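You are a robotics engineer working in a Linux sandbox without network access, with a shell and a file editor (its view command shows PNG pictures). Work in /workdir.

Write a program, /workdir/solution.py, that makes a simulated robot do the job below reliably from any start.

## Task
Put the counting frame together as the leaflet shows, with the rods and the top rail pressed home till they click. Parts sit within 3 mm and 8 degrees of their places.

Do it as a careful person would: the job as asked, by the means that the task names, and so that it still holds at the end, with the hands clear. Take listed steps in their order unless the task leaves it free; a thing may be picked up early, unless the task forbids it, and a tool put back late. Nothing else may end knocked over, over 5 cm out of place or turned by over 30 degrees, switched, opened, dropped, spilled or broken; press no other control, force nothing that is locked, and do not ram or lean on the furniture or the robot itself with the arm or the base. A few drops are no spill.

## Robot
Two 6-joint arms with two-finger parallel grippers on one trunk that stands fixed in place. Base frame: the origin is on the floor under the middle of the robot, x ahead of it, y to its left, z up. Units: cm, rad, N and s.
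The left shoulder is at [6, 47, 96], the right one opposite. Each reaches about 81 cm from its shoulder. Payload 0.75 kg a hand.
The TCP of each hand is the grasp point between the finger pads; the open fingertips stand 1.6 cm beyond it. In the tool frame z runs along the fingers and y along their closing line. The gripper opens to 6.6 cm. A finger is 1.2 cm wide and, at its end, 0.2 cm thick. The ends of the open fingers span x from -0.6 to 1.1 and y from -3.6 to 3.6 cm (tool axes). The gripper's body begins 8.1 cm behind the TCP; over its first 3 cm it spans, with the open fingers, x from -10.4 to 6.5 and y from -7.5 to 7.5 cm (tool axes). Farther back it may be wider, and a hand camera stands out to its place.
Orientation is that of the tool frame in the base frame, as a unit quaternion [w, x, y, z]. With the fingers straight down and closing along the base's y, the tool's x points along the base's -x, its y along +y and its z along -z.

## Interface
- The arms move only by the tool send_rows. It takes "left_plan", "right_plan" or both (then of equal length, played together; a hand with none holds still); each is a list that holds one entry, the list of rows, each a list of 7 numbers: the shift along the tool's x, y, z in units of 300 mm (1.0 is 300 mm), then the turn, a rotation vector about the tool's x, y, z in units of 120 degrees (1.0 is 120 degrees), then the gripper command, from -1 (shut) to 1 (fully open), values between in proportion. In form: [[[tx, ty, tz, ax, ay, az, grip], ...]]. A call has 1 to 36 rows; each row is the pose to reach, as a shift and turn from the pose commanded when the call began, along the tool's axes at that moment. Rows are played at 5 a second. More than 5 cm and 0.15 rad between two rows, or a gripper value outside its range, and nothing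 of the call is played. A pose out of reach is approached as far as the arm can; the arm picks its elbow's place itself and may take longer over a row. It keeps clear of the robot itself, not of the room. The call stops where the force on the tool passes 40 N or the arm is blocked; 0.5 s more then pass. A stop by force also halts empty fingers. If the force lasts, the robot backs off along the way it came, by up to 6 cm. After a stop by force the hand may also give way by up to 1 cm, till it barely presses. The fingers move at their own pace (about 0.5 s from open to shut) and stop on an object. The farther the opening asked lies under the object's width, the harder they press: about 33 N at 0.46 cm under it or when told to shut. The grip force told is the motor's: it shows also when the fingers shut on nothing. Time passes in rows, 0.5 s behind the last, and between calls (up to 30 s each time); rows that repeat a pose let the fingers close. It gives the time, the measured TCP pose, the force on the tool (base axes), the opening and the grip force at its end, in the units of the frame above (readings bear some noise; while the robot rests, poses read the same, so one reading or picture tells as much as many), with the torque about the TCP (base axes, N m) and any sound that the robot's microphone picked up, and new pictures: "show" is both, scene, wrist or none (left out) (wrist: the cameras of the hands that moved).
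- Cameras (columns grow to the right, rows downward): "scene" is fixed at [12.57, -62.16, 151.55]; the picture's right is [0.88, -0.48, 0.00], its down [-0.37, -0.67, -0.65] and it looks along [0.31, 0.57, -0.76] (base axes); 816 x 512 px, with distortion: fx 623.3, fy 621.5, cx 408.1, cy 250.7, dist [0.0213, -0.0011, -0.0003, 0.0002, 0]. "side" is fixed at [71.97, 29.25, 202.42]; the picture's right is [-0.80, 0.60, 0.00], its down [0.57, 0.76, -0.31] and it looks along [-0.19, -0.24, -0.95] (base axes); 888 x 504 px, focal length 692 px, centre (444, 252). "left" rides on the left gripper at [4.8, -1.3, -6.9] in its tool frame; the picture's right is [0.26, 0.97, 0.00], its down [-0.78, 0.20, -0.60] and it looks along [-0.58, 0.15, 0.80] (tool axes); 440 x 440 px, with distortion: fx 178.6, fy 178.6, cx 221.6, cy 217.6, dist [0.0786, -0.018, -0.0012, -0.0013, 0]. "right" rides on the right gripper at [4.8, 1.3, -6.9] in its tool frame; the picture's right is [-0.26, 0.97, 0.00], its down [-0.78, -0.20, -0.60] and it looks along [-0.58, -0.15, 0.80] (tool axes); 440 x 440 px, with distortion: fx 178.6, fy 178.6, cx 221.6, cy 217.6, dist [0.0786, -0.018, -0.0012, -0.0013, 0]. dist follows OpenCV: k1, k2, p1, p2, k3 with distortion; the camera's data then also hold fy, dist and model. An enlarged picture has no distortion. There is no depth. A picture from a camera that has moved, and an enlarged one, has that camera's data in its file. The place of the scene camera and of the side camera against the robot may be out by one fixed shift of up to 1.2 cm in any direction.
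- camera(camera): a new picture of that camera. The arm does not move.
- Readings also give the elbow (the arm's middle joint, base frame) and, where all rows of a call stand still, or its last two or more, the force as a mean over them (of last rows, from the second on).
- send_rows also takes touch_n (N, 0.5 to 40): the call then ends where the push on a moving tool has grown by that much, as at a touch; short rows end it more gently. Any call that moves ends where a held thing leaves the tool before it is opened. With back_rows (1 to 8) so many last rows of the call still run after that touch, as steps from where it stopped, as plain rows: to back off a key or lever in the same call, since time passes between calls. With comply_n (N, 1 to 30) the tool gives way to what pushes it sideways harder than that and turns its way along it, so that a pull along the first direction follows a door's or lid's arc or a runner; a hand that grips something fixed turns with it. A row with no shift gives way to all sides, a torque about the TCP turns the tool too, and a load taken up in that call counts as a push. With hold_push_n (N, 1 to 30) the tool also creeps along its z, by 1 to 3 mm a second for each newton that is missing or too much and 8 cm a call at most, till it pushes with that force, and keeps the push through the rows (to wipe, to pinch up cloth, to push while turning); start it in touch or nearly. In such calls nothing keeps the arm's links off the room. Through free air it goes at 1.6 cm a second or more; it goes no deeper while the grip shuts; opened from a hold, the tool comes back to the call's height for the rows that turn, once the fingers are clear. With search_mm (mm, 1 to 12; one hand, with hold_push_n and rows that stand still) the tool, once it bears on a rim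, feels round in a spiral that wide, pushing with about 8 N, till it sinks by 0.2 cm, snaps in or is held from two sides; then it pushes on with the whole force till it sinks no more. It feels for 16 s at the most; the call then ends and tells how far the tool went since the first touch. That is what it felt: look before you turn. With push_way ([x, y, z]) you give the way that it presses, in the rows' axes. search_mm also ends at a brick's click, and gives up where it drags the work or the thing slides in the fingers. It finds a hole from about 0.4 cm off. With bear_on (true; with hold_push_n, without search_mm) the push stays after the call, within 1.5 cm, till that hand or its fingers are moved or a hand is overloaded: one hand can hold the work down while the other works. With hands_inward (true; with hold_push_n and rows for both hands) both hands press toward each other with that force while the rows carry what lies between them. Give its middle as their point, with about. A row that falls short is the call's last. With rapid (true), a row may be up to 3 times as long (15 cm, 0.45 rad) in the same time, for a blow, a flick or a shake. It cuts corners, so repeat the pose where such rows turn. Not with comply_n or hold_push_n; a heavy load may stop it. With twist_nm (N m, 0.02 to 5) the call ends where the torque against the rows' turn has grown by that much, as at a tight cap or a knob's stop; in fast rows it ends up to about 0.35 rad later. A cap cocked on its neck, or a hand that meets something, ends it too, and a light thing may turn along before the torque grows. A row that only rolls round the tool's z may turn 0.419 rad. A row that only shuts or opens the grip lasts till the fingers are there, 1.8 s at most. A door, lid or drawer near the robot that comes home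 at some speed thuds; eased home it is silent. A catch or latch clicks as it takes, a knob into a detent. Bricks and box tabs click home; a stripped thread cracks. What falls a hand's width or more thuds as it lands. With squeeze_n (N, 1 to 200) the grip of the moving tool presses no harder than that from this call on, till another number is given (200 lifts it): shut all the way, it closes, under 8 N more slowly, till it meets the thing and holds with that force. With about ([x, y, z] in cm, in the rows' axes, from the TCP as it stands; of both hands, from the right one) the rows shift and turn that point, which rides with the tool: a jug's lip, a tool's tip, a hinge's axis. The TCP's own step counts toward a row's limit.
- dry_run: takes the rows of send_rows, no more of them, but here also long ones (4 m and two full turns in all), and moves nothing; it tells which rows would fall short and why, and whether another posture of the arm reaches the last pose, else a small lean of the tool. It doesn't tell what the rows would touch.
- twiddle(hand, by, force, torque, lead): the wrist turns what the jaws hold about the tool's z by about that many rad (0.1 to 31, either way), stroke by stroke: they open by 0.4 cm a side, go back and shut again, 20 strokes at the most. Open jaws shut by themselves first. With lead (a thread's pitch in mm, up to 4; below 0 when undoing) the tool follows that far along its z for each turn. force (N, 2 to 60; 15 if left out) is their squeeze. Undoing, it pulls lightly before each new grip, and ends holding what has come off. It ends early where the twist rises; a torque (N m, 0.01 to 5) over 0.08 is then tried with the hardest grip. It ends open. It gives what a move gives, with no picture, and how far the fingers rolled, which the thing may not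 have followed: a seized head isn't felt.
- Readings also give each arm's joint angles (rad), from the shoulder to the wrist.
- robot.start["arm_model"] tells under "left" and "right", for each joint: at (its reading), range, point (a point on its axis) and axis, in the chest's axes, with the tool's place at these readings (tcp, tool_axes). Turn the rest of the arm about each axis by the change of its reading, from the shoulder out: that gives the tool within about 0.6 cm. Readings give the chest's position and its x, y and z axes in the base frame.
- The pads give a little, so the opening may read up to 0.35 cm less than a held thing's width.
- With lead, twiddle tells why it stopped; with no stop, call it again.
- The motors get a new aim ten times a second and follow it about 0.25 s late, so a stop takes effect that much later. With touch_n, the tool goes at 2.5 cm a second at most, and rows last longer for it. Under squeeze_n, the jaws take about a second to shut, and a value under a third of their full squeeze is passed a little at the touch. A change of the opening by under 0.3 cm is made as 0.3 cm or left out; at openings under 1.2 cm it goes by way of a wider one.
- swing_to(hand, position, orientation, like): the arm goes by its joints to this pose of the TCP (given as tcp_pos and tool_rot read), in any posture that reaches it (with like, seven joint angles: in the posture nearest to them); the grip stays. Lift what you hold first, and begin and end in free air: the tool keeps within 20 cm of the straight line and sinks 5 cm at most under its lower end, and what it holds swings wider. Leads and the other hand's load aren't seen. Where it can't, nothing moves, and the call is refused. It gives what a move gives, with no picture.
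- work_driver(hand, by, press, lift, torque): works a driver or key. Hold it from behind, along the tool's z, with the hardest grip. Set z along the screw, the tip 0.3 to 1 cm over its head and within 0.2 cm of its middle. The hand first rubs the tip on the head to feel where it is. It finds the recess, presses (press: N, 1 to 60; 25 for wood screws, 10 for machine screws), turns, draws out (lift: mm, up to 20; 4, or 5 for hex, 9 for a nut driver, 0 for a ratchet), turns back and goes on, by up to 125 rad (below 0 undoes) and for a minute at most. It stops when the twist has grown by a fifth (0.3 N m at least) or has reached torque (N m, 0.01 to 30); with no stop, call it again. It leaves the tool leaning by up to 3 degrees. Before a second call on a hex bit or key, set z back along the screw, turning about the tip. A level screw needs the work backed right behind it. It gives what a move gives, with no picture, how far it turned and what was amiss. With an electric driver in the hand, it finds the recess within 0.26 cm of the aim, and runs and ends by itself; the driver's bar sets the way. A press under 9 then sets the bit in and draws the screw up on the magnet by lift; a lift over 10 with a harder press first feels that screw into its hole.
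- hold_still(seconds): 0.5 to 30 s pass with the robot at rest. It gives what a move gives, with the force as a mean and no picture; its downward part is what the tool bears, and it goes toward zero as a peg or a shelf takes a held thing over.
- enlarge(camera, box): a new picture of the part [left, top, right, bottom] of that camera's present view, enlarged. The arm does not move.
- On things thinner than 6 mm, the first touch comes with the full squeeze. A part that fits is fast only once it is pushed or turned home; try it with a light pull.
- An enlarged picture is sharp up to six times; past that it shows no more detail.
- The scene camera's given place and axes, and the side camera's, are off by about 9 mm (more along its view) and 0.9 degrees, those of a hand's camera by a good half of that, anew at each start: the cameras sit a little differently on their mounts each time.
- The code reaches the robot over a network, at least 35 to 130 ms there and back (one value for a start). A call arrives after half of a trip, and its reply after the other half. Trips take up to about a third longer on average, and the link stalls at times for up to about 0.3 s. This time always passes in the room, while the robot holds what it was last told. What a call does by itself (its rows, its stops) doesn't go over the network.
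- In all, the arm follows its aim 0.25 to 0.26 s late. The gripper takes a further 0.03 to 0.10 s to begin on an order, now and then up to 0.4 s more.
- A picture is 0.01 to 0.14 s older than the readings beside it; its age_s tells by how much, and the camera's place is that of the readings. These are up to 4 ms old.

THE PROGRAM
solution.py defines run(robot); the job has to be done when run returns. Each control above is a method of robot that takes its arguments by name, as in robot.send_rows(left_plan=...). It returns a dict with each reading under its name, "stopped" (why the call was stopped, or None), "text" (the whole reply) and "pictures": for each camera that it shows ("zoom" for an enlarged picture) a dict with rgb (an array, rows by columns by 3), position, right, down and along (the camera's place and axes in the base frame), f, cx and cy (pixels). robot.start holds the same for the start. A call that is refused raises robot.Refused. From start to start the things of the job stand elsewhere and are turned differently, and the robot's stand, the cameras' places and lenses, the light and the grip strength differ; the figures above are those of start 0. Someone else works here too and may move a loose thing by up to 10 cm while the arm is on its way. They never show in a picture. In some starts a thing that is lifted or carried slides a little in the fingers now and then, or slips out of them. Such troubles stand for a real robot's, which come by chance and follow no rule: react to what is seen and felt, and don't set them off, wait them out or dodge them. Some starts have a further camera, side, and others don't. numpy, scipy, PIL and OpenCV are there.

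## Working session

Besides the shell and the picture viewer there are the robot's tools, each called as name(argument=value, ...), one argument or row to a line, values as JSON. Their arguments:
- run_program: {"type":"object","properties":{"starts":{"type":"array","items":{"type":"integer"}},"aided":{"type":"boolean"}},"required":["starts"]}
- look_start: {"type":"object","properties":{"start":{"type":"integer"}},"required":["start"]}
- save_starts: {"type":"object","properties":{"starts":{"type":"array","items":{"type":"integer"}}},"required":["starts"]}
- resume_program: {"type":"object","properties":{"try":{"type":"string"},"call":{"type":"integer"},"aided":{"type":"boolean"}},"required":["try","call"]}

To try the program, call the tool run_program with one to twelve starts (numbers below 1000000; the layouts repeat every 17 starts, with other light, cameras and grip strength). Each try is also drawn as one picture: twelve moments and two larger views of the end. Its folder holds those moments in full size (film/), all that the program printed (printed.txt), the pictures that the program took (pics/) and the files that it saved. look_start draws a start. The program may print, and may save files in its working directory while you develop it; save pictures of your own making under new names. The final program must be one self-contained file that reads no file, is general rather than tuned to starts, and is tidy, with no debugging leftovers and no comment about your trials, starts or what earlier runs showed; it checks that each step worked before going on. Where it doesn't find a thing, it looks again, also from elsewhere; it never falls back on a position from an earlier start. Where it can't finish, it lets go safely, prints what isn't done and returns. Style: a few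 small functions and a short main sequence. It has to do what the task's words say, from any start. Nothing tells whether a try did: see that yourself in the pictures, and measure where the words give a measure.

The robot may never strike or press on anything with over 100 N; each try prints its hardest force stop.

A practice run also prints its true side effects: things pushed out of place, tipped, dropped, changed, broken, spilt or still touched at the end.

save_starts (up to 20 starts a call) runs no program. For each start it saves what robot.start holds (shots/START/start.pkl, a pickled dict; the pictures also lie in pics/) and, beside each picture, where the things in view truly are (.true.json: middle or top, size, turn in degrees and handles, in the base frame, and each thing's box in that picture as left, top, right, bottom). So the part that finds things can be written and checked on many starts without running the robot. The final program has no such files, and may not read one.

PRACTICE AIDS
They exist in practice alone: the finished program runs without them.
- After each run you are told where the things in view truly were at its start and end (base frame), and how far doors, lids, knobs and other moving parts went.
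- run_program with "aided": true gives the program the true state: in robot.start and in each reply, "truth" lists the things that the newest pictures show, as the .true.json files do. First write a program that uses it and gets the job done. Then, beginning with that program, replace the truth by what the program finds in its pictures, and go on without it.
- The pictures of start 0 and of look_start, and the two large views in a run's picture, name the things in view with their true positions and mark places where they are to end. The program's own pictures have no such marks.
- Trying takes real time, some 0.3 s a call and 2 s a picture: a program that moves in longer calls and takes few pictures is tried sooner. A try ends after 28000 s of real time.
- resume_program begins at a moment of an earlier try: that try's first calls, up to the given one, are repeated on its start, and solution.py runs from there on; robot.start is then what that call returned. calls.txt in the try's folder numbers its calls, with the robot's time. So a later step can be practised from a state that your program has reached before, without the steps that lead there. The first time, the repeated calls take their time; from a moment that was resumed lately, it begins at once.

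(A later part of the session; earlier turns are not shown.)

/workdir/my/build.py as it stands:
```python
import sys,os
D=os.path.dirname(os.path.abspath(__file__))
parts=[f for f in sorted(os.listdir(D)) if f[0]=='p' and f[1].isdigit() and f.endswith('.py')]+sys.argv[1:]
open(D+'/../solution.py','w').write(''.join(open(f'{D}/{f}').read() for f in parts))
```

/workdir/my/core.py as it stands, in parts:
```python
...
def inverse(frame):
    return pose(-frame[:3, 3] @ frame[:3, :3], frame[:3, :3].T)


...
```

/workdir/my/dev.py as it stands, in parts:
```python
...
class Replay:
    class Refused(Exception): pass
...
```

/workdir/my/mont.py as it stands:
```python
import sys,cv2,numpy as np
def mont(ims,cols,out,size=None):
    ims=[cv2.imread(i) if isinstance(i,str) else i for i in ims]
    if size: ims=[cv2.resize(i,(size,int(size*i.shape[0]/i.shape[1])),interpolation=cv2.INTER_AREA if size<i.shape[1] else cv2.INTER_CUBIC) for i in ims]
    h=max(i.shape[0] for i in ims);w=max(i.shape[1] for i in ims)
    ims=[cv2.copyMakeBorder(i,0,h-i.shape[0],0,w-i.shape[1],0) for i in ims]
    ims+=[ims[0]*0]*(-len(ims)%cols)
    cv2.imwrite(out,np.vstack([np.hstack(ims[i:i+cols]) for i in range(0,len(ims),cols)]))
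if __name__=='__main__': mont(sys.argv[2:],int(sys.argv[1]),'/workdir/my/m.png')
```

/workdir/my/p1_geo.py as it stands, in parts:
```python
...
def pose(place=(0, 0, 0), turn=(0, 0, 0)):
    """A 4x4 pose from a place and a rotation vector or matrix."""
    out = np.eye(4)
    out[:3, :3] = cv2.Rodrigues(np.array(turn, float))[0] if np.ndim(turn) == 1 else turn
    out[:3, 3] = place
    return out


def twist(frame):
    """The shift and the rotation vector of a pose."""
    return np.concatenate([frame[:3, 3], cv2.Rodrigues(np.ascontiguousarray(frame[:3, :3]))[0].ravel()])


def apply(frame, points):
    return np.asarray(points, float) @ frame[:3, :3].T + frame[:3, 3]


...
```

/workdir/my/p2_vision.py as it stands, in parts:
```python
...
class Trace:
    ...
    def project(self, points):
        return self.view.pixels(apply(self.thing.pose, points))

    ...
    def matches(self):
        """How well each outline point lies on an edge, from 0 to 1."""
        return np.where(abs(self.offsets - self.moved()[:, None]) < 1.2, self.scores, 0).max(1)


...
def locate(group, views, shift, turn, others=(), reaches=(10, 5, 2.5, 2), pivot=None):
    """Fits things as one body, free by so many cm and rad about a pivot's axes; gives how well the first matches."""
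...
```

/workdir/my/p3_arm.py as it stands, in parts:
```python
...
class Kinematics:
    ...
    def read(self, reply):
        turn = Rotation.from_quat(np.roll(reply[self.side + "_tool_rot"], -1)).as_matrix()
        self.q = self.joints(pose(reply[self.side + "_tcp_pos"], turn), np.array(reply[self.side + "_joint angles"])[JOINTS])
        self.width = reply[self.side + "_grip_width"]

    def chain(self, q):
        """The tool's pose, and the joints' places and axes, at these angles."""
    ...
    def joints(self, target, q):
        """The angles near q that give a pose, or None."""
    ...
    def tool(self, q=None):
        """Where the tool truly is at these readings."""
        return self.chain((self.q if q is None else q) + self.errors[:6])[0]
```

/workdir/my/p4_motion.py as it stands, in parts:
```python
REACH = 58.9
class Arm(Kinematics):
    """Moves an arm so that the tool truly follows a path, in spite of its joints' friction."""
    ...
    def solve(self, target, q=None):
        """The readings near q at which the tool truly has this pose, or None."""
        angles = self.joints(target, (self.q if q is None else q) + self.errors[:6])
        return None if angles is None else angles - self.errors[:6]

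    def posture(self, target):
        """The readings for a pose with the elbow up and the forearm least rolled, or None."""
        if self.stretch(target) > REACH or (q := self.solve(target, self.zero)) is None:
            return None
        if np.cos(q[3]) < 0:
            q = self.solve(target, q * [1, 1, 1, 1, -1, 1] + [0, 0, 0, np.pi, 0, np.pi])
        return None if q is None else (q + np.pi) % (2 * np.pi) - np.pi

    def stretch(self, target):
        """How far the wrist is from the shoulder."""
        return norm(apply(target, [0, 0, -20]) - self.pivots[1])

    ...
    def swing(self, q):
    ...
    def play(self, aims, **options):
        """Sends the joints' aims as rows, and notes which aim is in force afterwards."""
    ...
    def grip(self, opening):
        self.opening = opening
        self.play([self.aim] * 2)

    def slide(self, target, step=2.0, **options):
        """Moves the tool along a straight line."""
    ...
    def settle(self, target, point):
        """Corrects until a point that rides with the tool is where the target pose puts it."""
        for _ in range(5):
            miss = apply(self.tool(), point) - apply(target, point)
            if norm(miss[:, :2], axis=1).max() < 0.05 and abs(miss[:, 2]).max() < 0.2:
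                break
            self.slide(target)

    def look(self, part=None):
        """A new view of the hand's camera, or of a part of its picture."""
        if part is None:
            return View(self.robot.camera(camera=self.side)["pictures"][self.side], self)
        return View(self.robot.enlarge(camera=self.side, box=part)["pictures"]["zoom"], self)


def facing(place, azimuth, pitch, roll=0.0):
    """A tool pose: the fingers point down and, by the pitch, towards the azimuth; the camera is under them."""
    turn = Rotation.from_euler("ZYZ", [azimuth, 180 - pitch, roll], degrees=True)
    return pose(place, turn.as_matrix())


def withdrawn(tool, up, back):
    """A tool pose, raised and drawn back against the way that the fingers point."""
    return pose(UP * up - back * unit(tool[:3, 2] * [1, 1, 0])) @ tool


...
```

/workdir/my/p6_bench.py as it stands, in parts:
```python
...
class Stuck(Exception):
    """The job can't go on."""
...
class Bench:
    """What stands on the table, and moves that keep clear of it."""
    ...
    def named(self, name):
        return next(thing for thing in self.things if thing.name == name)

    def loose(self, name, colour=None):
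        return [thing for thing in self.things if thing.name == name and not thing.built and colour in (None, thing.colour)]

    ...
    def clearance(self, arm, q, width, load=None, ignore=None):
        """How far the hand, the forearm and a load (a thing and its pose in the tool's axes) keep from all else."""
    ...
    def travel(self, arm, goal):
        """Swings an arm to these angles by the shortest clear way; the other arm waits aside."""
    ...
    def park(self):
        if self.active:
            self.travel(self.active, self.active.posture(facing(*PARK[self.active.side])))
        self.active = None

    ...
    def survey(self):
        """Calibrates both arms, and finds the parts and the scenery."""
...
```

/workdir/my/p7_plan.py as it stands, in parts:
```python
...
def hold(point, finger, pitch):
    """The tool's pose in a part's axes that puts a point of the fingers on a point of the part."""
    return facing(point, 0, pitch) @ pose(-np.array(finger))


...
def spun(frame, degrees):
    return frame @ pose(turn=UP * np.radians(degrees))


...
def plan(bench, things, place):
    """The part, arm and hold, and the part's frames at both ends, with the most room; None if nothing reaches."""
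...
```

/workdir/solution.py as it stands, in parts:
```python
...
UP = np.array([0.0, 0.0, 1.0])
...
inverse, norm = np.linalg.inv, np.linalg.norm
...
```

```bash
cd /workdir/my; cat > t_ease.py <<'E'
from dev import *
n=int(sys.argv[1]);B=pickle.load(open(f'/tmp/bench{n}.pkl','rb'));arm=B.arms[0]
st=B.named('stand')
if st.pose[1,0]<0: st.pose=spun(st.pose,180)
print(st.place,st.pose[:2,0])
for k,t in zip((1,0,-1),B.loose('rod')): t.pose=st.pose@pose([k*PITCH,0,1.0]);t.built=True
for k in(1,0,-1):
  for pitch in(30,38,45,54):
    row=[]
    for az in range(-20,100,10):
        p=apply(st.pose,[k*PITCH,0,15.9]);tool=pose(p,UP*np.radians(az))@hold((0.25,0,0.15-BEAD/2),CORNER,pitch)
        q=arm.posture(tool) if arm.stretch(withdrawn(tool,4,0))<REACH else None
        row.append('    -     ' if q is None else '%5.2f/%4.1f'%(q[4],B.clearance(arm,q,4.2)))
    print('%2d'%k,pitch,*row)
E
python t_ease.py 0; python t_ease.py 10
```

```text
[56.779 -8.976 73.198] [0.037 0.999]
 1 30     -          -          -          -          -       0.94/ 0.5  0.92/ 0.8  0.94/ 0.9     -          -          -          -     
 1 38     -          -       1.03/-0.0  0.87/ 0.1  0.75/ 0.1  0.67/ 0.2  0.64/ 0.4  0.67/ 0.5  0.76/ 0.5  0.88/ 0.9     -          -     
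 1 45     -          -       0.91/ 0.1  0.73/ 0.2  0.57/ 0.0  0.45/-0.1  0.41/-0.0  0.46/ 0.0  0.58/ 0.3  0.74/ 0.8  0.92/ 1.3     -     
 1 54     -       1.04/-0.1  0.82/ 0.1  0.62/ 0.4  0.42/-0.0  0.23/-0.5  0.13/-0.4  0.24/-0.3  0.43/ 0.2  0.63/ 0.8  0.84/-0.1  1.06/-0.1
 0 30     -          -       1.06/ 0.7  0.95/ 0.4  0.87/ 0.3  0.82/ 0.6  0.81/ 0.8  0.85/ 0.9  0.92/ 1.0  1.02/ 1.1  1.14/ 1.5     -     
 0 38     -       1.06/ 0.5  0.89/ 0.7  0.75/ 0.4  0.64/ 0.1  0.57/ 0.2  0.56/ 0.4  0.61/ 0.5  0.71/ 0.5  0.84/ 0.9  1.00/ 1.5  1.17/ 1.6
 0 45  1.18/ 0.2  0.98/ 0.6  0.79/ 0.7  0.62/ 0.4  0.47/ 0.0  0.36/-0.1  0.34/-0.0  0.42/ 0.0  0.56/ 0.3  0.73/ 0.8  0.91/ 1.4  1.10/ 1.4
 0 54  1.14/ 0.2  0.93/ 0.6  0.73/ 0.8  0.53/ 0.4  0.34/-0.0  0.15/-0.5  0.09/-0.4  0.27/-0.3  0.46/ 0.2  0.66/ 0.4  0.86/ 0.9  1.07/ 0.8
-1 30  1.19/ 0.1  1.06/-0.0  0.94/-0.1  0.84/-0.3  0.77/-0.4  0.74/-0.1  0.74/ 0.0  0.78/ 0.2  0.86/ 0.5  0.96/ 0.9  1.09/ 1.4  1.23/ 1.6
-1 38  1.10/ 0.2  0.94/ 0.1  0.79/-0.1  0.65/-0.3  0.55/-0.6  0.49/-0.5  0.50/-0.3  0.57/-0.1  0.68/ 0.3  0.82/ 0.9  0.98/ 1.4  1.15/ 1.6
-1 45  1.06/ 0.2  0.87/ 0.1  0.69/-0.0  0.53/-0.3  0.38/-0.6  0.28/-0.6  0.30/-0.4  0.41/-0.2  0.57/ 0.3  0.74/ 0.9  0.92/ 1.4  1.10/ 1.6
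-1 54  1.04/ 0.2  0.85/ 0.3  0.65/ 0.0  0.46/-0.3  0.27/-0.6  0.07/-0.6  0.12/-0.6  0.31/-0.2  0.51/ 0.3  0.70/ 0.8  0.89/ 1.4  1.09/ 1.7
[ 48.623 -15.472  73.032] [0.024 1.   ]
 1 30  1.14/-0.4  1.01/-0.2  0.89/-0.1  0.78/ 0.0  0.70/ 0.2  0.64/ 0.5  0.62/ 0.8  0.64/ 0.9  0.70/ 1.0  0.79/ 1.1  0.89/ 1.4  1.01/ 1.6
 1 38  1.10/-0.5  0.95/-0.2  0.79/-0.0  0.65/ 0.1  0.52/ 0.1  0.42/ 0.2  0.38/ 0.4  0.42/ 0.5  0.52/ 0.5  0.65/ 0.9  0.80/ 1.4  0.95/ 1.6
 1 45  1.10/-0.5  0.92/-0.2  0.75/ 0.0  0.58/ 0.2  0.41/ 0.0  0.26/-0.1  0.18/-0.0  0.26/ 0.0  0.41/ 0.3  0.58/ 0.8  0.75/ 1.3  0.93/ 1.4
 1 54  1.12/-0.5  0.94/-0.2  0.76/ 0.1  0.58/ 0.4 -0.38/-0.0 -0.20/-0.5 -0.09/-0.4 -0.21/-0.3 -0.38/ 0.1  0.59/ 0.8  0.77/-0.2  0.95/-0.1
 0 30  1.04/ 0.2  0.92/ 0.5  0.80/ 0.7  0.70/ 0.4  0.62/ 0.3  0.57/ 0.6  0.57/ 0.8  0.60/ 0.9  0.68/ 1.0  0.77/ 1.1  0.88/ 1.4  1.00/ 1.6
 0 38  1.01/ 0.2  0.86/ 0.5  0.71/ 0.7  0.57/ 0.4  0.44/ 0.1  0.35/ 0.2  0.34/ 0.4  0.41/ 0.5  0.53/ 0.5  0.67/ 0.9  0.81/ 1.4  0.96/ 1.6
 0 45  1.01/ 0.1  0.84/ 0.5  0.67/ 0.8  0.50/ 0.4  0.33/ 0.0  0.18/-0.1  0.14/-0.0  0.28/ 0.0  0.45/ 0.3  0.62/ 0.8  0.79/ 1.4  0.96/ 1.4
 0 54  1.05/ 0.1  0.87/ 0.5  0.70/ 0.8  0.53/ 0.4 -0.33/-0.0 -0.18/-0.5 -0.15/-0.4 -0.28/-0.3 -0.45/ 0.1  0.65/ 0.3  0.82/ 0.9  0.99/ 0.8
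-1 30  0.95/ 0.1  0.84/ 0.0  0.73/-0.1  0.63/-0.3  0.56/-0.4  0.52/-0.2  0.53/ 0.0  0.59/ 0.2  0.67/ 0.5  0.77/ 0.8  0.89/ 1.4  1.01/ 1.6
-1 38  0.92/ 0.2  0.78/ 0.1  0.63/-0.1  0.49/-0.3  0.37/-0.6  0.30/-0.5  0.32/-0.3  0.42/-0.1  0.55/ 0.3  0.69/ 0.8  0.84/ 1.4  0.99/ 1.6
-1 45  0.93/ 0.1  0.76/ 0.2  0.60/-0.0  0.43/-0.3  0.25/-0.6  0.10/-0.6  0.16/-0.4  0.33/-0.3  0.50/ 0.3  0.67/ 0.8  0.84/ 1.4  1.00/ 1.6
-1 54  0.98/ 0.1  0.81/ 0.3  0.64/ 0.1 -0.45/-0.3 -0.30/-0.6 -0.19/-0.6 -0.22/-0.6 -0.36/-0.3 -0.53/ 0.3  0.72/ 0.8  0.88/ 1.4  1.05/ 1.7
```

```bash
cd /workdir/my; cat > p8_job.py <<'E'


# ---------------------------------------------------------------- handling the parts

class Missed(Exception):
    """A step went wrong and may be tried again."""


def raised(frame, height):
    return frame @ pose(UP * height)


def sight(bench, thing, view):
    """Corrects the pose of a thing, and of all that rides on it, from a view; gives how far it was off."""
    group = bench.group(thing)
    before = [member.pose for member in group]
    if view.arm.held:
        view.arm.held.pose = view.tool @ view.arm.in_hand
    turn = {"bead": 0, "rod": (0.02, 0.02, 0)}.get(thing.name, (0, 0, 0.02))
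    match = locate(group, [view], (0.3, 0.3, 0.1), turn, bench.things, (12, 6, 3, 2))
    note("sight", thing.name, round(match, 2), thing.place - before[0][:3, 3], view=view)  # dev
    if match < 0.2:
        for member, frame in zip(group, before):
            member.pose = frame
        raise Missed("the %s isn't where it was" % thing.name)
    return norm(thing.place - before[0][:3, 3])


def check_hold(arm):
    if not -0.45 < arm.width - WIDTH[arm.held.name] < 0.15:
        raise Missed("the %s isn't between the fingers" % arm.held.name)


def sight_held(bench, arm, view):
    """Corrects the pose of the held part in the hand."""
    check_hold(arm)
    thing = arm.held
    thing.pose = view.tool @ arm.in_hand
    match = locate([thing], [view], (0.2, 0.05, 0.2), (0.02, 0.05, 0.02), bench.things, (12, 6, 3, 2), view.tool)
    note("held", thing.name, round(match, 2), twist(inverse(view.tool) @ thing.pose @ inverse(arm.in_hand)), arm.width, view=view)  # dev
    if match < 0.2:
        raise Missed("the %s has shifted in the fingers" % thing.name)
    arm.in_hand = inverse(view.tool) @ thing.pose


def pick(bench, arm, thing, grasp):
    """Takes a part with this hold and lifts it clear."""
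    way = TO_PART[thing.name]
    arm.grip(WIDTH[thing.name] + GAPE)
    bench.travel(arm, arm.posture(withdrawn(thing.pose @ grasp, *way[0])))
    sight(bench, thing.base or thing, arm.look())
    arm.slide(withdrawn(thing.pose @ grasp, *np.multiply(way[0], 0.5)))
    sight(bench, thing, arm.look())
    arm.settle(withdrawn(thing.pose @ grasp, *np.multiply(way[0], 0.4)), [[0, 0, 1]])
    arm.slide(thing.pose @ grasp, 0.5, touch_n=4)
    note("at grasp", twist(inverse(thing.pose @ grasp) @ arm.tool()))  # dev
    arm.grip(0)
    arm.held, arm.in_hand, thing.base = thing, inverse(arm.tool()) @ thing.pose, None
    check_hold(arm)
    arm.slide(raised(thing.pose, 4.5) @ inverse(arm.in_hand), 1.0)
    sight_held(bench, arm, arm.look())


def line_up(bench, arm, seat, height):
    """Brings the held part to a height over its seat in the stand, as the hand's camera sees them."""
    stand = bench.named("stand")
    for k in range(4):
        view = arm.look()
        sight_held(bench, arm, view)
        sight(bench, stand, view)
        target = stand.pose @ raised(seat, height)
        note("off", twist(inverse(target) @ arm.held.pose))  # dev
        if k and norm((arm.held.place - target[:3, 3])[:2]) < 0.08:
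            break
        arm.settle(target @ inverse(arm.in_hand), [arm.in_hand[:3, 3]])


def lower(bench, arm, seat, touch):
    """Lowers the held part till it is at its seat or meets something; gives how far it stays above the seat."""
    target = bench.named("stand").pose @ seat
    arm.slide(target @ inverse(arm.in_hand), 0.4, touch_n=touch)
    note("lowered", twist(inverse(target) @ arm.tool() @ arm.in_hand))  # dev
    return (inverse(target) @ arm.tool() @ arm.in_hand)[2, 3]


def let_go(arm, up, back):
    arm.grip(WIDTH[arm.held.name] + SLACK)
    arm.held = None
    arm.slide(withdrawn(arm.tool(), up, back))


def fetch(bench, name, colour, seat):
    """Carries a part to above its seat; gives the arm and the seat as turned for that hold."""
    stand = bench.named("stand")
    choice = plan(bench, bench.loose(name, colour), stand.pose @ seat)
    if choice is None:
        raise Stuck("no %s is in reach" % name)
    thing, arm, grasp, thing.pose, end = choice
    pick(bench, arm, thing, grasp)
    bench.travel(arm, arm.posture(withdrawn(end @ inverse(arm.in_hand), *TO_PLACE[name][0])))
    return arm, inverse(stand.pose) @ end
E
cat > x_rods.py <<'E'


def run(robot):
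    bench = Bench(robot)
    bench.survey()
    stand = bench.named("stand")
    if stand.pose[1, 0] < 0:
        stand.pose = spun(stand.pose, 180)
    for k in (1, 0, -1):
        arm, seat = fetch(bench, "rod", None, pose([k * PITCH, 0, 1.2]))
        line_up(bench, arm, seat, 1.7)
        rod = arm.held
        gap = lower(bench, arm, raised(seat, -1), 4)
        sight_held(bench, arm, arm.look())
        if gap < 1.9:
            for touch in (10, 15):
                arm.clicked = False
                arm.slide(withdrawn(arm.tool(), -1.5, 0), 0.2, touch_n=touch)
                note("pressed", twist(inverse(stand.pose @ seat) @ arm.tool() @ arm.in_hand), arm.clicked)
                if arm.clicked:
                    break
        rod.pose = arm.tool() @ arm.in_hand
        let_go(arm, 1, 4)
        view = arm.look()
        sight(bench, stand, view); sight(bench, rod, view)
        note("rod", twist(inverse(stand.pose @ seat) @ rod.pose))
        rod.base, rod.built = stand, True
    for k in (1, 0, -1):
        top = ROD + (inverse(stand.pose) @ rod.pose)[2, 3]
        arm, seat = fetch(bench, "bead", "yellow", pose([k * PITCH, 0, top - 0.4]))
        line_up(bench, arm, seat, 1.9)
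        bead = arm.held
        lower(bench, arm, seat, 4)
        sight_held(bench, arm, arm.look())
        let_go(arm, 4, 0)
        bead.pose, bead.base, bead.built = stand.pose @ pose([k * PITCH, 0, BASE + BEAD / 2]), stand, True
    bench.park()
E
cat > rec.py <<'E'


import pickle as _pk, traceback as _tb, time as _time, os as _os
_LOG = open("log.txt", "w"); _N = [0]
def note(*a, view=None):
    if view is not None:
        _N[0] += 1
        im = view.rgb.clip(0, 255).astype("u1")[..., ::-1]; S = 880 / im.shape[1]
        im = cv2.resize(im, None, fx=S, fy=S, interpolation=cv2.INTER_CUBIC)
        for t in getattr(locate, "traces", []):
            if t.view is view:
                for p, o in zip(t.project(t.points), t.matches() > 0.08):
                    cv2.circle(im, tuple(int(v) for v in ((p + .5) * S - .5) * 8), 9, (0, 255, 0) if o else (255, 0, 255), -1, cv2.LINE_AA, 3)
        _os.makedirs("v", exist_ok=True); cv2.imwrite("v/%03d.jpg" % _N[0], im[::-1, ::-1]); a += ("v%d" % _N[0],)
    print("[%d]" % len(REC.log), *[round(float(x), 2) if isinstance(x, float) else x for x in a], file=_LOG, flush=True)
class _Rec:
    def __init__(s, robot):
        s._r, s.start, s.Refused, s.log, s.old = robot, robot.start, robot.Refused, [], []
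        if globals().get("RESUME"):
            L = _pk.load(open(RESUME[0], "rb")); s.start, s.old = L["start"], L["log"][:RESUME[1]]
    def __getattr__(s, name):
        def call(**kw):
            if len(s.log) < len(s.old):
                n, k, r = s.old[len(s.log)]; s.log.append((n, k, r))
                assert n == name, ("diverged", len(s.log), n, name)
                if isinstance(r, str): raise s.Refused(r)
                return {**r, "pictures": {c: {**p, "rgb": cv2.imdecode(p["rgb"], 1)} for c, p in r.get("pictures", {}).items()}}
            try:
                r = getattr(s._r, name)(**kw)
            except s.Refused as e:
                s.log.append((name, kw, str(e))); note("REFUSED", name, str(e)[:300]); raise
            k = dict(r)
            if "pictures" in k:
                k["pictures"] = {c: {**p, "rgb": cv2.imencode(".png", p["rgb"])[1]} for c, p in r["pictures"].items()}
            s.log.append((name, kw, k))
            if r.get("stopped"): note("STOP", r["stopped"][:130])
            for l in r["text"].split("\n"):
                if any(w in l for w in ("sound", "click", "thud", "reach", "short")): note("TEXT", l[:200])
            return r
        return call
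_run = run
def run(robot):
    np.set_printoptions(precision=2, suppress=True, linewidth=200)
    globals()["REC"] = rec = _Rec(robot)
    try:
        _run(rec)
    except Exception:
        print(_tb.format_exc()[-700:]); note(_tb.format_exc())
    finally:
        _pk.dump(dict(start=rec.start, log=rec.log), open("rec.pkl", "wb"))
E
python build.py x_rods.py rec.py
```

```text
(no output)
```

run_program(
  starts=[10],
)

```text
start 10: the program ran to its end; ended at 56 s after 42 calls; force stops 0; side effects: none; picture: runs/008_start10/film.png
truly, at the start (base frame, cm): counting frame stand middle [48.5, -15.8, 81.6], turned -92.0 degrees; yellow counting bead middle [50.3, 14.3, 73.9], turned -46.0 degrees; yellow counting bead middle [29.9, -29.9, 73.9], turned 133.0 degrees; yellow counting bead middle [49.9, -1.8, 73.9], turned 11.0 degrees; yellow counting bead middle [42.5, 15.4, 73.9], turned -131.0 degrees; red counting bead middle [56.4, 9.7, 73.9], turned 174.0 degrees; yellow counting bead middle [39.9, -39.2, 73.9], turned 38.0 degrees; yellow counting bead middle [35.7, 8.0, 73.9], turned -158.0 degrees; yellow counting bead middle [28.2, -2.3, 73.9], turned 178.0 degrees; green counting bead middle [50.4, -46.2, 73.9], turned -16.0 degrees; red counting bead middle [39.6, -32.7, 73.9], turned -4.0 degrees; yellow counting bead middle [49.0, 7.9, 73.9], turned 104.0 degrees; yellow counting bead middle [35.8, 0.0, 73.9], turned 107.0 degrees; yellow counting bead middle [42.9, -47.1, 73.9], turned -97.0 degrees; yellow counting bead middle [31.5, -45.7, 73.9], turned 59.0 degrees; red counting bead middle [43.0, 0.9, 73.9], turned -12.0 degrees
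truly, at the end (base frame, cm): counting frame stand middle [48.5, -15.8, 81.6], turned -92.0 degrees; yellow counting bead middle [50.3, 14.3, 73.9], turned -46.0 degrees; yellow counting bead middle [29.9, -29.9, 73.9], turned 133.0 degrees; yellow counting bead middle [49.9, -1.8, 73.9], turned 11.0 degrees; yellow counting bead middle [42.5, 15.4, 73.9], turned -131.0 degrees; red counting bead middle [56.4, 9.7, 73.9], turned 174.0 degrees; yellow counting bead middle [39.9, -39.2, 73.9], turned 38.0 degrees; yellow counting bead middle [35.7, 8.0, 73.9], turned -158.0 degrees; yellow counting bead middle [28.2, -2.3, 73.9], turned 178.0 degrees; green counting bead middle [50.4, -46.2, 73.9], turned -16.0 degrees; red counting bead middle [39.6, -32.7, 73.9], turned -4.0 degrees; yellow counting bead middle [49.0, 7.9, 73.9], turned 104.0 degrees; yellow counting bead middle [35.8, 0.0, 73.9], turned 107.0 degrees; yellow counting bead middle [42.9, -47.1, 73.9], turned -97.0 degrees; yellow counting bead middle [31.5, -45.7, 73.9], turned 59.0 degrees; red counting bead middle [43.0, 0.9, 73.9], turned -12.0 degrees
Traceback (most recent call last):
  File "solution.py", line 1061, in run
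    _run(rec)
    ~~~~^^^^^
  File "solution.py", line 988, in run
    arm, seat = fetch(bench, "rod", None, pose([k * PITCH, 0, 1.2]))
                ~~~~~^^^^^^^^^^^^^^^^^^^^^^^^^^^^^^^^^^^^^^^^^^^^^^^
  File "solution.py", line 976, in fetch
    pick(bench, arm, thing, grasp)
    ~~~~^^^^^^^^^^^^^^^^^^^^^^^^^^
  File "solution.py", line 936, in pick
    check_hold(arm)
    ~~~~~~~~~~^^^^^
  File "solution.py", line 908, in check_hold
    raise Missed("the %s isn't between the fingers" % arm.held.name)
<run_path>.Missed: the rod isn't between the fingers
```

```bash
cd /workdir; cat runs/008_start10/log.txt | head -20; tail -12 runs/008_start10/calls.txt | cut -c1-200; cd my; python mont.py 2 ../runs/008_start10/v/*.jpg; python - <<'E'
from dev import *
R=Replay('008_start10')
for n,k,r in R.log[-2:]: print(n,r['text'][:900])
E
```

```text
[30] plan rod 0.98
[33] sight holder 0.33 [-0.04  0.05 -0.09] v1
[35] sight rod 0.61 [0.09 0.1  0.01] v2
[41] STOP stopped in row 2 (right hand): the force on the tool changed by as much as was asked; the commanded pose now lies on the row's lin
[41] at grasp [ 0.93  0.   -1.18 -0.    0.   -0.  ]
[42] Traceback (most recent call last):
  File "solution.py", line 1061, in run
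    _run(rec)
    ~~~~^^^^^
  File "solution.py", line 988, in run
    arm, seat = fetch(bench, "rod", None, pose([k * PITCH, 0, 1.2]))
                ~~~~~^^^^^^^^^^^^^^^^^^^^^^^^^^^^^^^^^^^^^^^^^^^^^^^
  File "solution.py", line 976, in fetch
    pick(bench, arm, thing, grasp)
    ~~~~^^^^^^^^^^^^^^^^^^^^^^^^^^
  File "solution.py", line 936, in pick
    check_hold(arm)
    ~~~~~~~~~~^^^^^
  File "solution.py", line 908, in check_hold
    raise Missed("the %s isn't between the fingers" % arm.held.name)
31 44.3 s send_rows
32 47.7 s swing_to
33 47.8 s camera
34 49.0 s send_rows
35 49.1 s camera
36 49.9 s send_rows
37 51.0 s send_rows
38 51.8 s send_rows
39 52.9 s send_rows
40 53.9 s send_rows
41 54.9 s send_rows
42 56.1 s send_rows
send_rows time_s: 54.9
left_tcp_pos: [21.66, 42.01, 107.04]
left_tool_rot: [0.004, -0.003, 1.0, -0.001]
left_wrist_force: [2.3, 1.9, 1.6]
left_wrist_torque: [0.01, 0.23, -0.02]
left_grip_width: 6.6
left_grip_force: 0.1
left_joint angles: [0.307, -0.651, 0.0, 2.103, 0.0, 1.684, 0.314]
left_elbow: [-6.81, 51.1, 123.5]
right_tcp_pos: [48.39, -39.96, 85.44]
right_tool_rot: [0.345, -0.242, 0.898, 0.125]
right_wrist_force: [3.9, 1.4, 0.2]
right_wrist_torque: [-0.24, 0.03, -0.11]
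right_grip_width: 2.42
right_grip_force: 0.0
right_joint angles: [-0.024, 0.239, 0.0, 2.244, 1.534, 0.415, -1.941]
right_elbow: [18.9, -47.31, 123.7]
right joints allow a turn about the tool's z of: [4.887, -1.047]
chest position: [0.01, -0.0, 96.01]
chest axes: [[1.0, 0.0, 0.0], [0.0, 1.0, 0.0], [0.0, 0.0, 1.0]]
stopped in row 2 (right hand): the force on the tool changed by as much as was asked; the commanded pose now lies on 
send_rows time_s: 56.1
left_tcp_pos: [21.66, 42.01, 107.03]
left_tool_rot: [0.004, -0.003, 1.0, -0.001]
left_wrist_force: [1.9, 1.4, 1.8]
left_mean force: [1.97, 1.25, 2.13]
left_wrist_torque: [0.01, 0.17, -0.02]
left_grip_width: 6.6
left_grip_force: 0.1
left_joint angles: [0.309, -0.653, 0.0, 2.103, 0.0, 1.684, 0.314]
left_elbow: [-6.81, 51.1, 123.5]
right_tcp_pos: [48.35, -39.96, 85.42]
right_tool_rot: [0.345, -0.243, 0.898, 0.124]
right_wrist_force: [5.1, 0.6, 0.2]
right_mean force: [5.53, 0.65, -0.5]
right_wrist_torque: [-0.09, 0.02, 0.03]
right_grip_width: 0.0
right_grip_force: 24.2
right_joint angles: [-0.024, 0.239, 0.0, 2.246, 1.545, 0.415, -1.955]
right_elbow: [18.9, -47.31, 123.7]
right joints allow a turn about the tool's z of: [4.887, -1.047]
chest position: [0.01, -0.0, 96.01]
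chest axes: [[1.0, 0.0, 0.0], [0.0, 1.0, 0.0], [0.0, 0.0, 1.0]]
```

View /workdir/my/m.png

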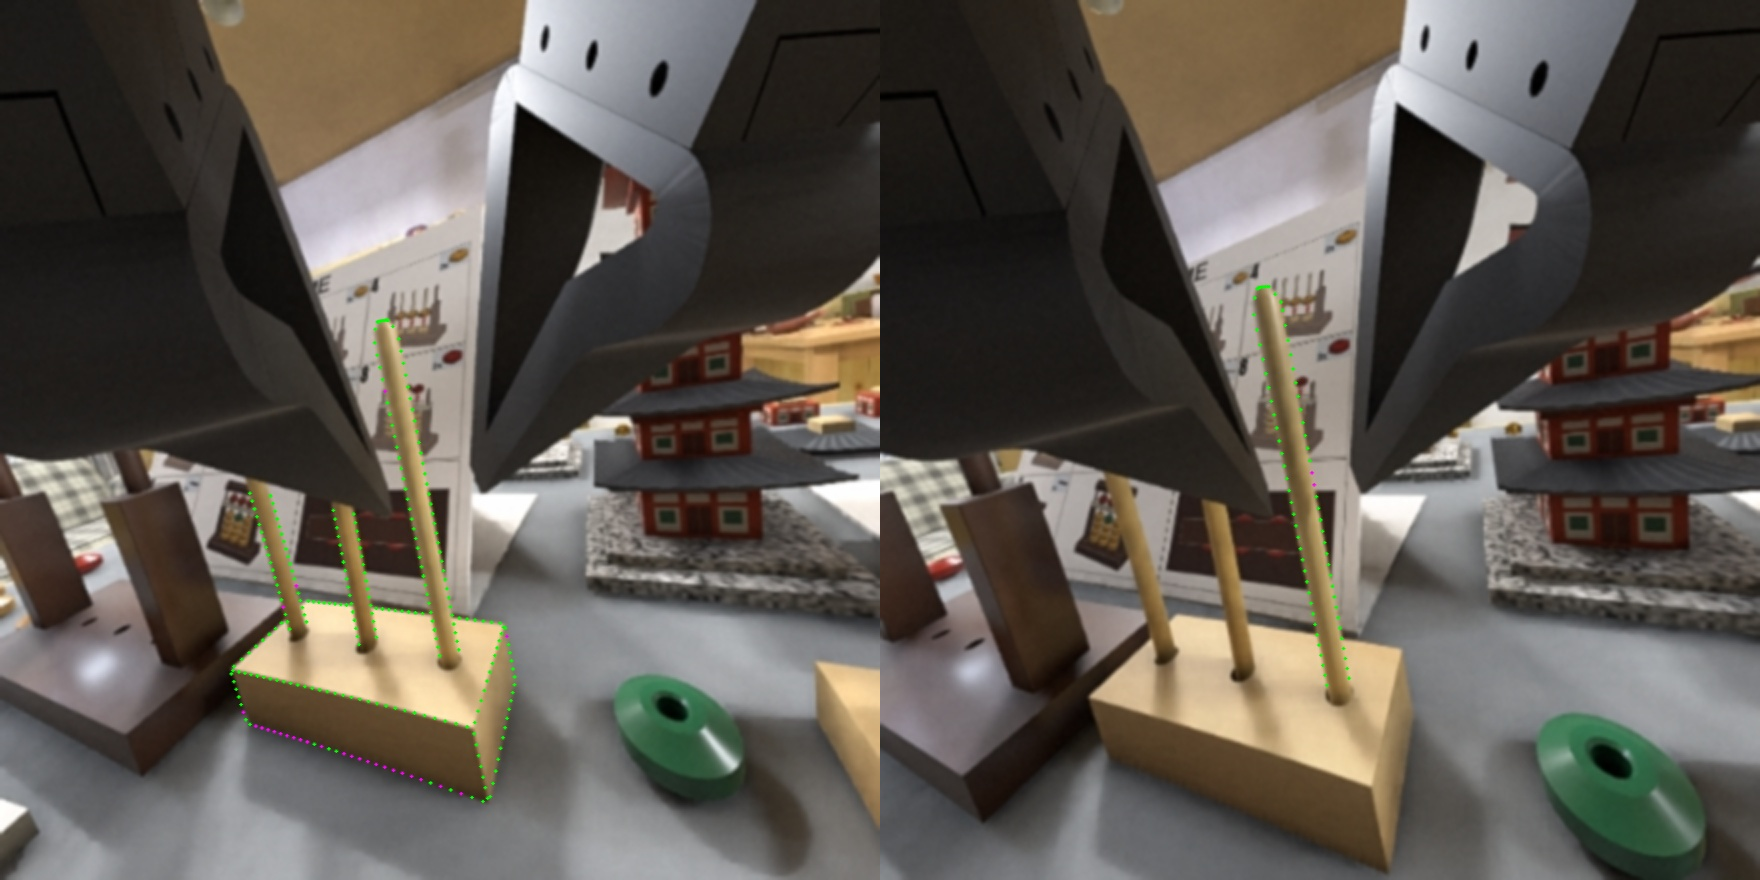

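```bash
cd /workdir/my; cat > t_move.py <<'E'
from dev import *
def moves(run,side='right'):
    """commanded joints vs readings per call"""
    R=Replay(run);arm=Arm(R,side);cmd=arm.chain(arm.q)[0];out=[]
    for i,(n,k,r) in enumerate(R.log):
        if isinstance(r,str) or side+'_tcp_pos' not in r: continue
        q0=arm.q;arm.read(r);a0=arm.joints(cmd,q0)
        if n=='swing_to' and k['hand']==side: cmd=pose(k['position'],Rotation.from_quat(np.roll(k['orientation'],-1)).as_matrix())
        elif n=='send_rows' and side+'_plan' in k:
            rows=np.array(k[side+'_plan'][0]);P=[cmd]+[cmd@pose(x[:3]*30,x[3:6]*np.radians(120)) for x in rows];cmd=P[-1]
            if "row's line" in str(r['stopped']):
                row=int(r['stopped'].split()[3]);one,other=P[row-1:row+1];ch=twist(inverse(one)@other)
                sh=apply(inverse(one),arm.chain(arm.q)[0][:3,3])@ch[:3]/(ch[:3]@ch[:3]+1e-9);cmd=one@pose(*np.split(ch*np.clip(sh,-3,1),2))
            elif r['stopped']: cmd=arm.chain(arm.q)[0]
        else: continue
        a=arm.joints(cmd,arm.q);out.append(dict(i=i+1,n=n,k=k,r=r,a0=a0,a=a,q0=q0,q=arm.q,arm=arm))
    return out
if __name__=='__main__':
    f=lambda v:' '.join('%6.1f'%(1000*x) for x in v)
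    for m in moves(sys.argv[1],*sys.argv[4:]):
        if int(sys.argv[2])<=m['i']<=int(sys.argv[3]):
            s=m['arm'].side
            print(m['i'],m['n'][:2],'da',f(m['a']-m['a0']),'| dq',f(m['q']-m['q0']),'| lag',f(m['a']-m['q']),np.round(m['r'][s+'_wrist_force']),'S'*bool(m['r']['stopped']))
E
python t_move.py 008_start10 30 42
```

```text
31 se da   -0.0    0.0    0.0   -0.0   -0.0   -0.0 | dq    2.9   -6.2    5.8   -3.0    3.9    5.3 | lag   -0.3  -23.8   -3.9   -3.0   -1.7    1.0 [ 3.  3. -3.] 
32 sw da -967.3  291.3  282.8 2220.4 -682.0 -3423.3 | dq -966.6  270.5  279.2 2220.1 -678.1 -3429.0 | lag   -0.9   -3.0   -0.3   -2.6   -5.6    6.7 [2. 1. 5.] 
34 se da   46.7   54.7  -74.3   14.7  -22.8   14.8 | dq   45.5   52.0  -59.7   14.8  -31.0   19.8 | lag    0.3   -0.3  -14.9   -2.7    2.5    1.7 [-8. -2.  4.] 
36 se da    8.1   16.5  -21.6  -30.7    2.8   39.4 | dq    6.6   18.1  -22.2  -21.6    0.0   24.8 | lag    1.7   -1.9  -14.3  -11.7    5.3   16.3 [-9.  0.  2.] 
37 se da    1.4  -33.4   15.9   -7.8    2.3   14.7 | dq    1.3   -0.8    0.1  -35.1    2.1   44.7 | lag    1.9  -34.5    1.5   15.6    5.5  -13.6 [ 7. -1. -6.] 
38 se da    0.1   -0.8    0.5   15.8    0.2  -19.4 | dq    1.9   -2.7    4.3   40.9   -1.5  -43.0 | lag    0.1  -32.6   -2.3   -9.5    7.2   10.0 [10.  0. -6.] 
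39 se da   -4.8   31.5  -17.5   -8.1    1.7    6.1 | dq   -2.4    0.4   -6.1  -11.9    4.2   10.1 | lag   -2.4   -1.5  -13.7   -5.6    4.6    6.0 [-10.   2.   3.] 
40 se da    6.0    1.5   17.0   -1.5  -12.2    2.9 | dq   -1.2    5.9    1.9    5.7    2.5   -9.8 | lag    4.8   -6.0    1.5  -12.9  -10.0   18.6 [1. 0. 4.] 
41 se da    0.5    0.8   -2.2    0.0   -0.4    0.4 | dq    4.3    2.2   -4.5  -10.5   -5.9   15.8 | lag    1.0   -7.4    3.8   -2.3   -4.5    3.3 [4. 1. 0.] S
42 se da    0.0   -0.0   -0.0   -0.0   -0.0    0.0 | dq    0.7   -0.7    1.7    2.0   -1.8   -4.2 | lag    0.2   -6.7    2.1   -4.4   -2.7    7.5 [5. 1. 0.] 
```

```bash
cd /workdir/my; cat > x_fine.py <<'E'


def run(robot):
    arm = Arm(robot, "right")
    f = lambda v: ' '.join('%6.1f' % (1000 * x) for x in v)
    def down(target, lag, heading, depth=0.0, step=0.4, **kw):
        goal = arm.solve(target)
        back = arm.solve(withdrawn(target, 0.8, 0)) - heading * 0.008
        first = back + arm.lag(goal, -heading)
        rows = [(arm.aim + first) / 2, first, first, back + lag]
        rows += [arm.solve(withdrawn(target, h, 0)) + lag for h in np.arange(0.4, -depth - 0.01, -step)]
        r = arm.play(rows, **kw)
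        return (arm.tool() @ inverse(withdrawn(target, -depth, 0)))[:3, :3], arm.tool()[:3, 3] - withdrawn(target, -depth, 0)[:3, 3], r
    for spec in (((50, -12, 95), 75, 45), ((50, -12, 95), 10, 40), ((48, -22, 90), 35, 40)):
        target = facing(*spec)
        arm.swing(arm.posture(withdrawn(target, 3, 0)))
        goal = arm.solve(target)
        heading = np.sign(goal - arm.solve(withdrawn(target, 1, 0), goal))
        lag = arm.lag(goal, heading)
        note("POSE", spec, goal, heading)
        for k in range(4):
            R, e, r = down(target, lag, heading)
            note("iter", e, f(twist(pose(turn=R))[3:]), "lag", f(arm.aim - arm.q))
            if k < 2: lag = lag + goal - arm.q
        for s in (0.5, 0.5, 1, 2, 4, 8, 16):
            arm.read(robot.hold_still(seconds=s)); note("creep", s, arm.tool()[:3, 3] - target[:3, 3], "lag", f(arm.aim - arm.q))
        for d in (0, 0.4, 0.8, 1.6):
            R, e, r = down(target, lag, heading, d); note("depth", d, e, f(twist(pose(turn=R))[3:]), "lag", f(arm.aim - arm.q), np.round(r["right_wrist_force"]))
        for wait in (0, 2):
            down(target, lag, heading)
            if wait: arm.read(robot.hold_still(seconds=wait))
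            for d in (0.4, 0.8, 1.6):
                r = arm.play([arm.solve(withdrawn(target, -d + 0.2, 0)) + lag, arm.solve(withdrawn(target, -d, 0)) + lag], touch_n=3)
                note("continue", wait, d, arm.tool()[:3, 3] - withdrawn(target, -d, 0)[:3, 3], "lag", f(arm.aim - arm.q), np.round(r["right_wrist_force"]))
E
python build.py x_fine.py rec.py
```

```text
(no output)
```

run_program(
  starts=[0],
)

```text
start 0: the program ran to its end; ended at 197 s after 75 calls; force stops 0; side effects: none; picture: runs/009_start0/film.png
truly, at the start (base frame, cm): counting frame stand middle [57.3, -9.2, 81.6], turned -93.0 degrees; yellow counting bead middle [44.4, 18.6, 73.9], turned -119.0 degrees; yellow counting bead middle [45.3, -37.6, 73.9], turned 52.0 degrees; yellow counting bead middle [67.2, 17.1, 73.9], turned -35.0 degrees; yellow counting bead middle [48.3, 10.8, 73.9], turned 10.0 degrees; red counting bead middle [37.8, 17.2, 73.9], turned -117.0 degrees; yellow counting bead middle [37.3, -36.8, 73.9], turned 148.0 degrees; yellow counting bead middle [50.9, 20.0, 73.9], turned 98.0 degrees; yellow counting bead middle [35.1, 1.2, 73.9], turned -91.0 degrees; green counting bead middle [47.7, -19.9, 73.9], turned -71.0 degrees; red counting bead middle [46.4, -30.2, 73.9], turned 177.0 degrees; yellow counting bead middle [34.2, -10.0, 73.9], turned 30.0 degrees; yellow counting bead middle [41.2, 7.5, 73.9], turned 64.0 degrees; yellow counting bead middle [56.1, -24.1, 73.9], turned 21.0 degrees; yellow counting bead middle [39.2, -25.3, 73.9], turned 156.0 degrees; red counting bead middle [58.4, 11.2, 73.9], turned 111.0 degrees
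truly, at the end (base frame, cm): counting frame stand middle [57.3, -9.2, 81.6], turned -93.0 degrees; yellow counting bead middle [44.4, 18.6, 73.9], turned -119.0 degrees; yellow counting bead middle [45.3, -37.6, 73.9], turned 52.0 degrees; yellow counting bead middle [67.2, 17.1, 73.9], turned -35.0 degrees; yellow counting bead middle [48.3, 10.8, 73.9], turned 10.0 degrees; red counting bead middle [37.8, 17.2, 73.9], turned -117.0 degrees; yellow counting bead middle [37.3, -36.8, 73.9], turned 148.0 degrees; yellow counting bead middle [50.9, 20.0, 73.9], turned 98.0 degrees; yellow counting bead middle [35.1, 1.2, 73.9], turned -91.0 degrees; green counting bead middle [47.7, -19.9, 73.9], turned -71.0 degrees; red counting bead middle [46.4, -30.2, 73.9], turned 177.0 degrees; yellow counting bead middle [34.2, -10.0, 73.9], turned 30.0 degrees; yellow counting bead middle [41.2, 7.5, 73.9], turned 64.0 degrees; yellow counting bead middle [56.1, -24.1, 73.9], turned 21.0 degrees; yellow counting bead middle [39.2, -25.3, 73.9], turned 156.0 degrees; red counting bead middle [58.4, 11.2, 73.9], turned 111.0 degrees
```

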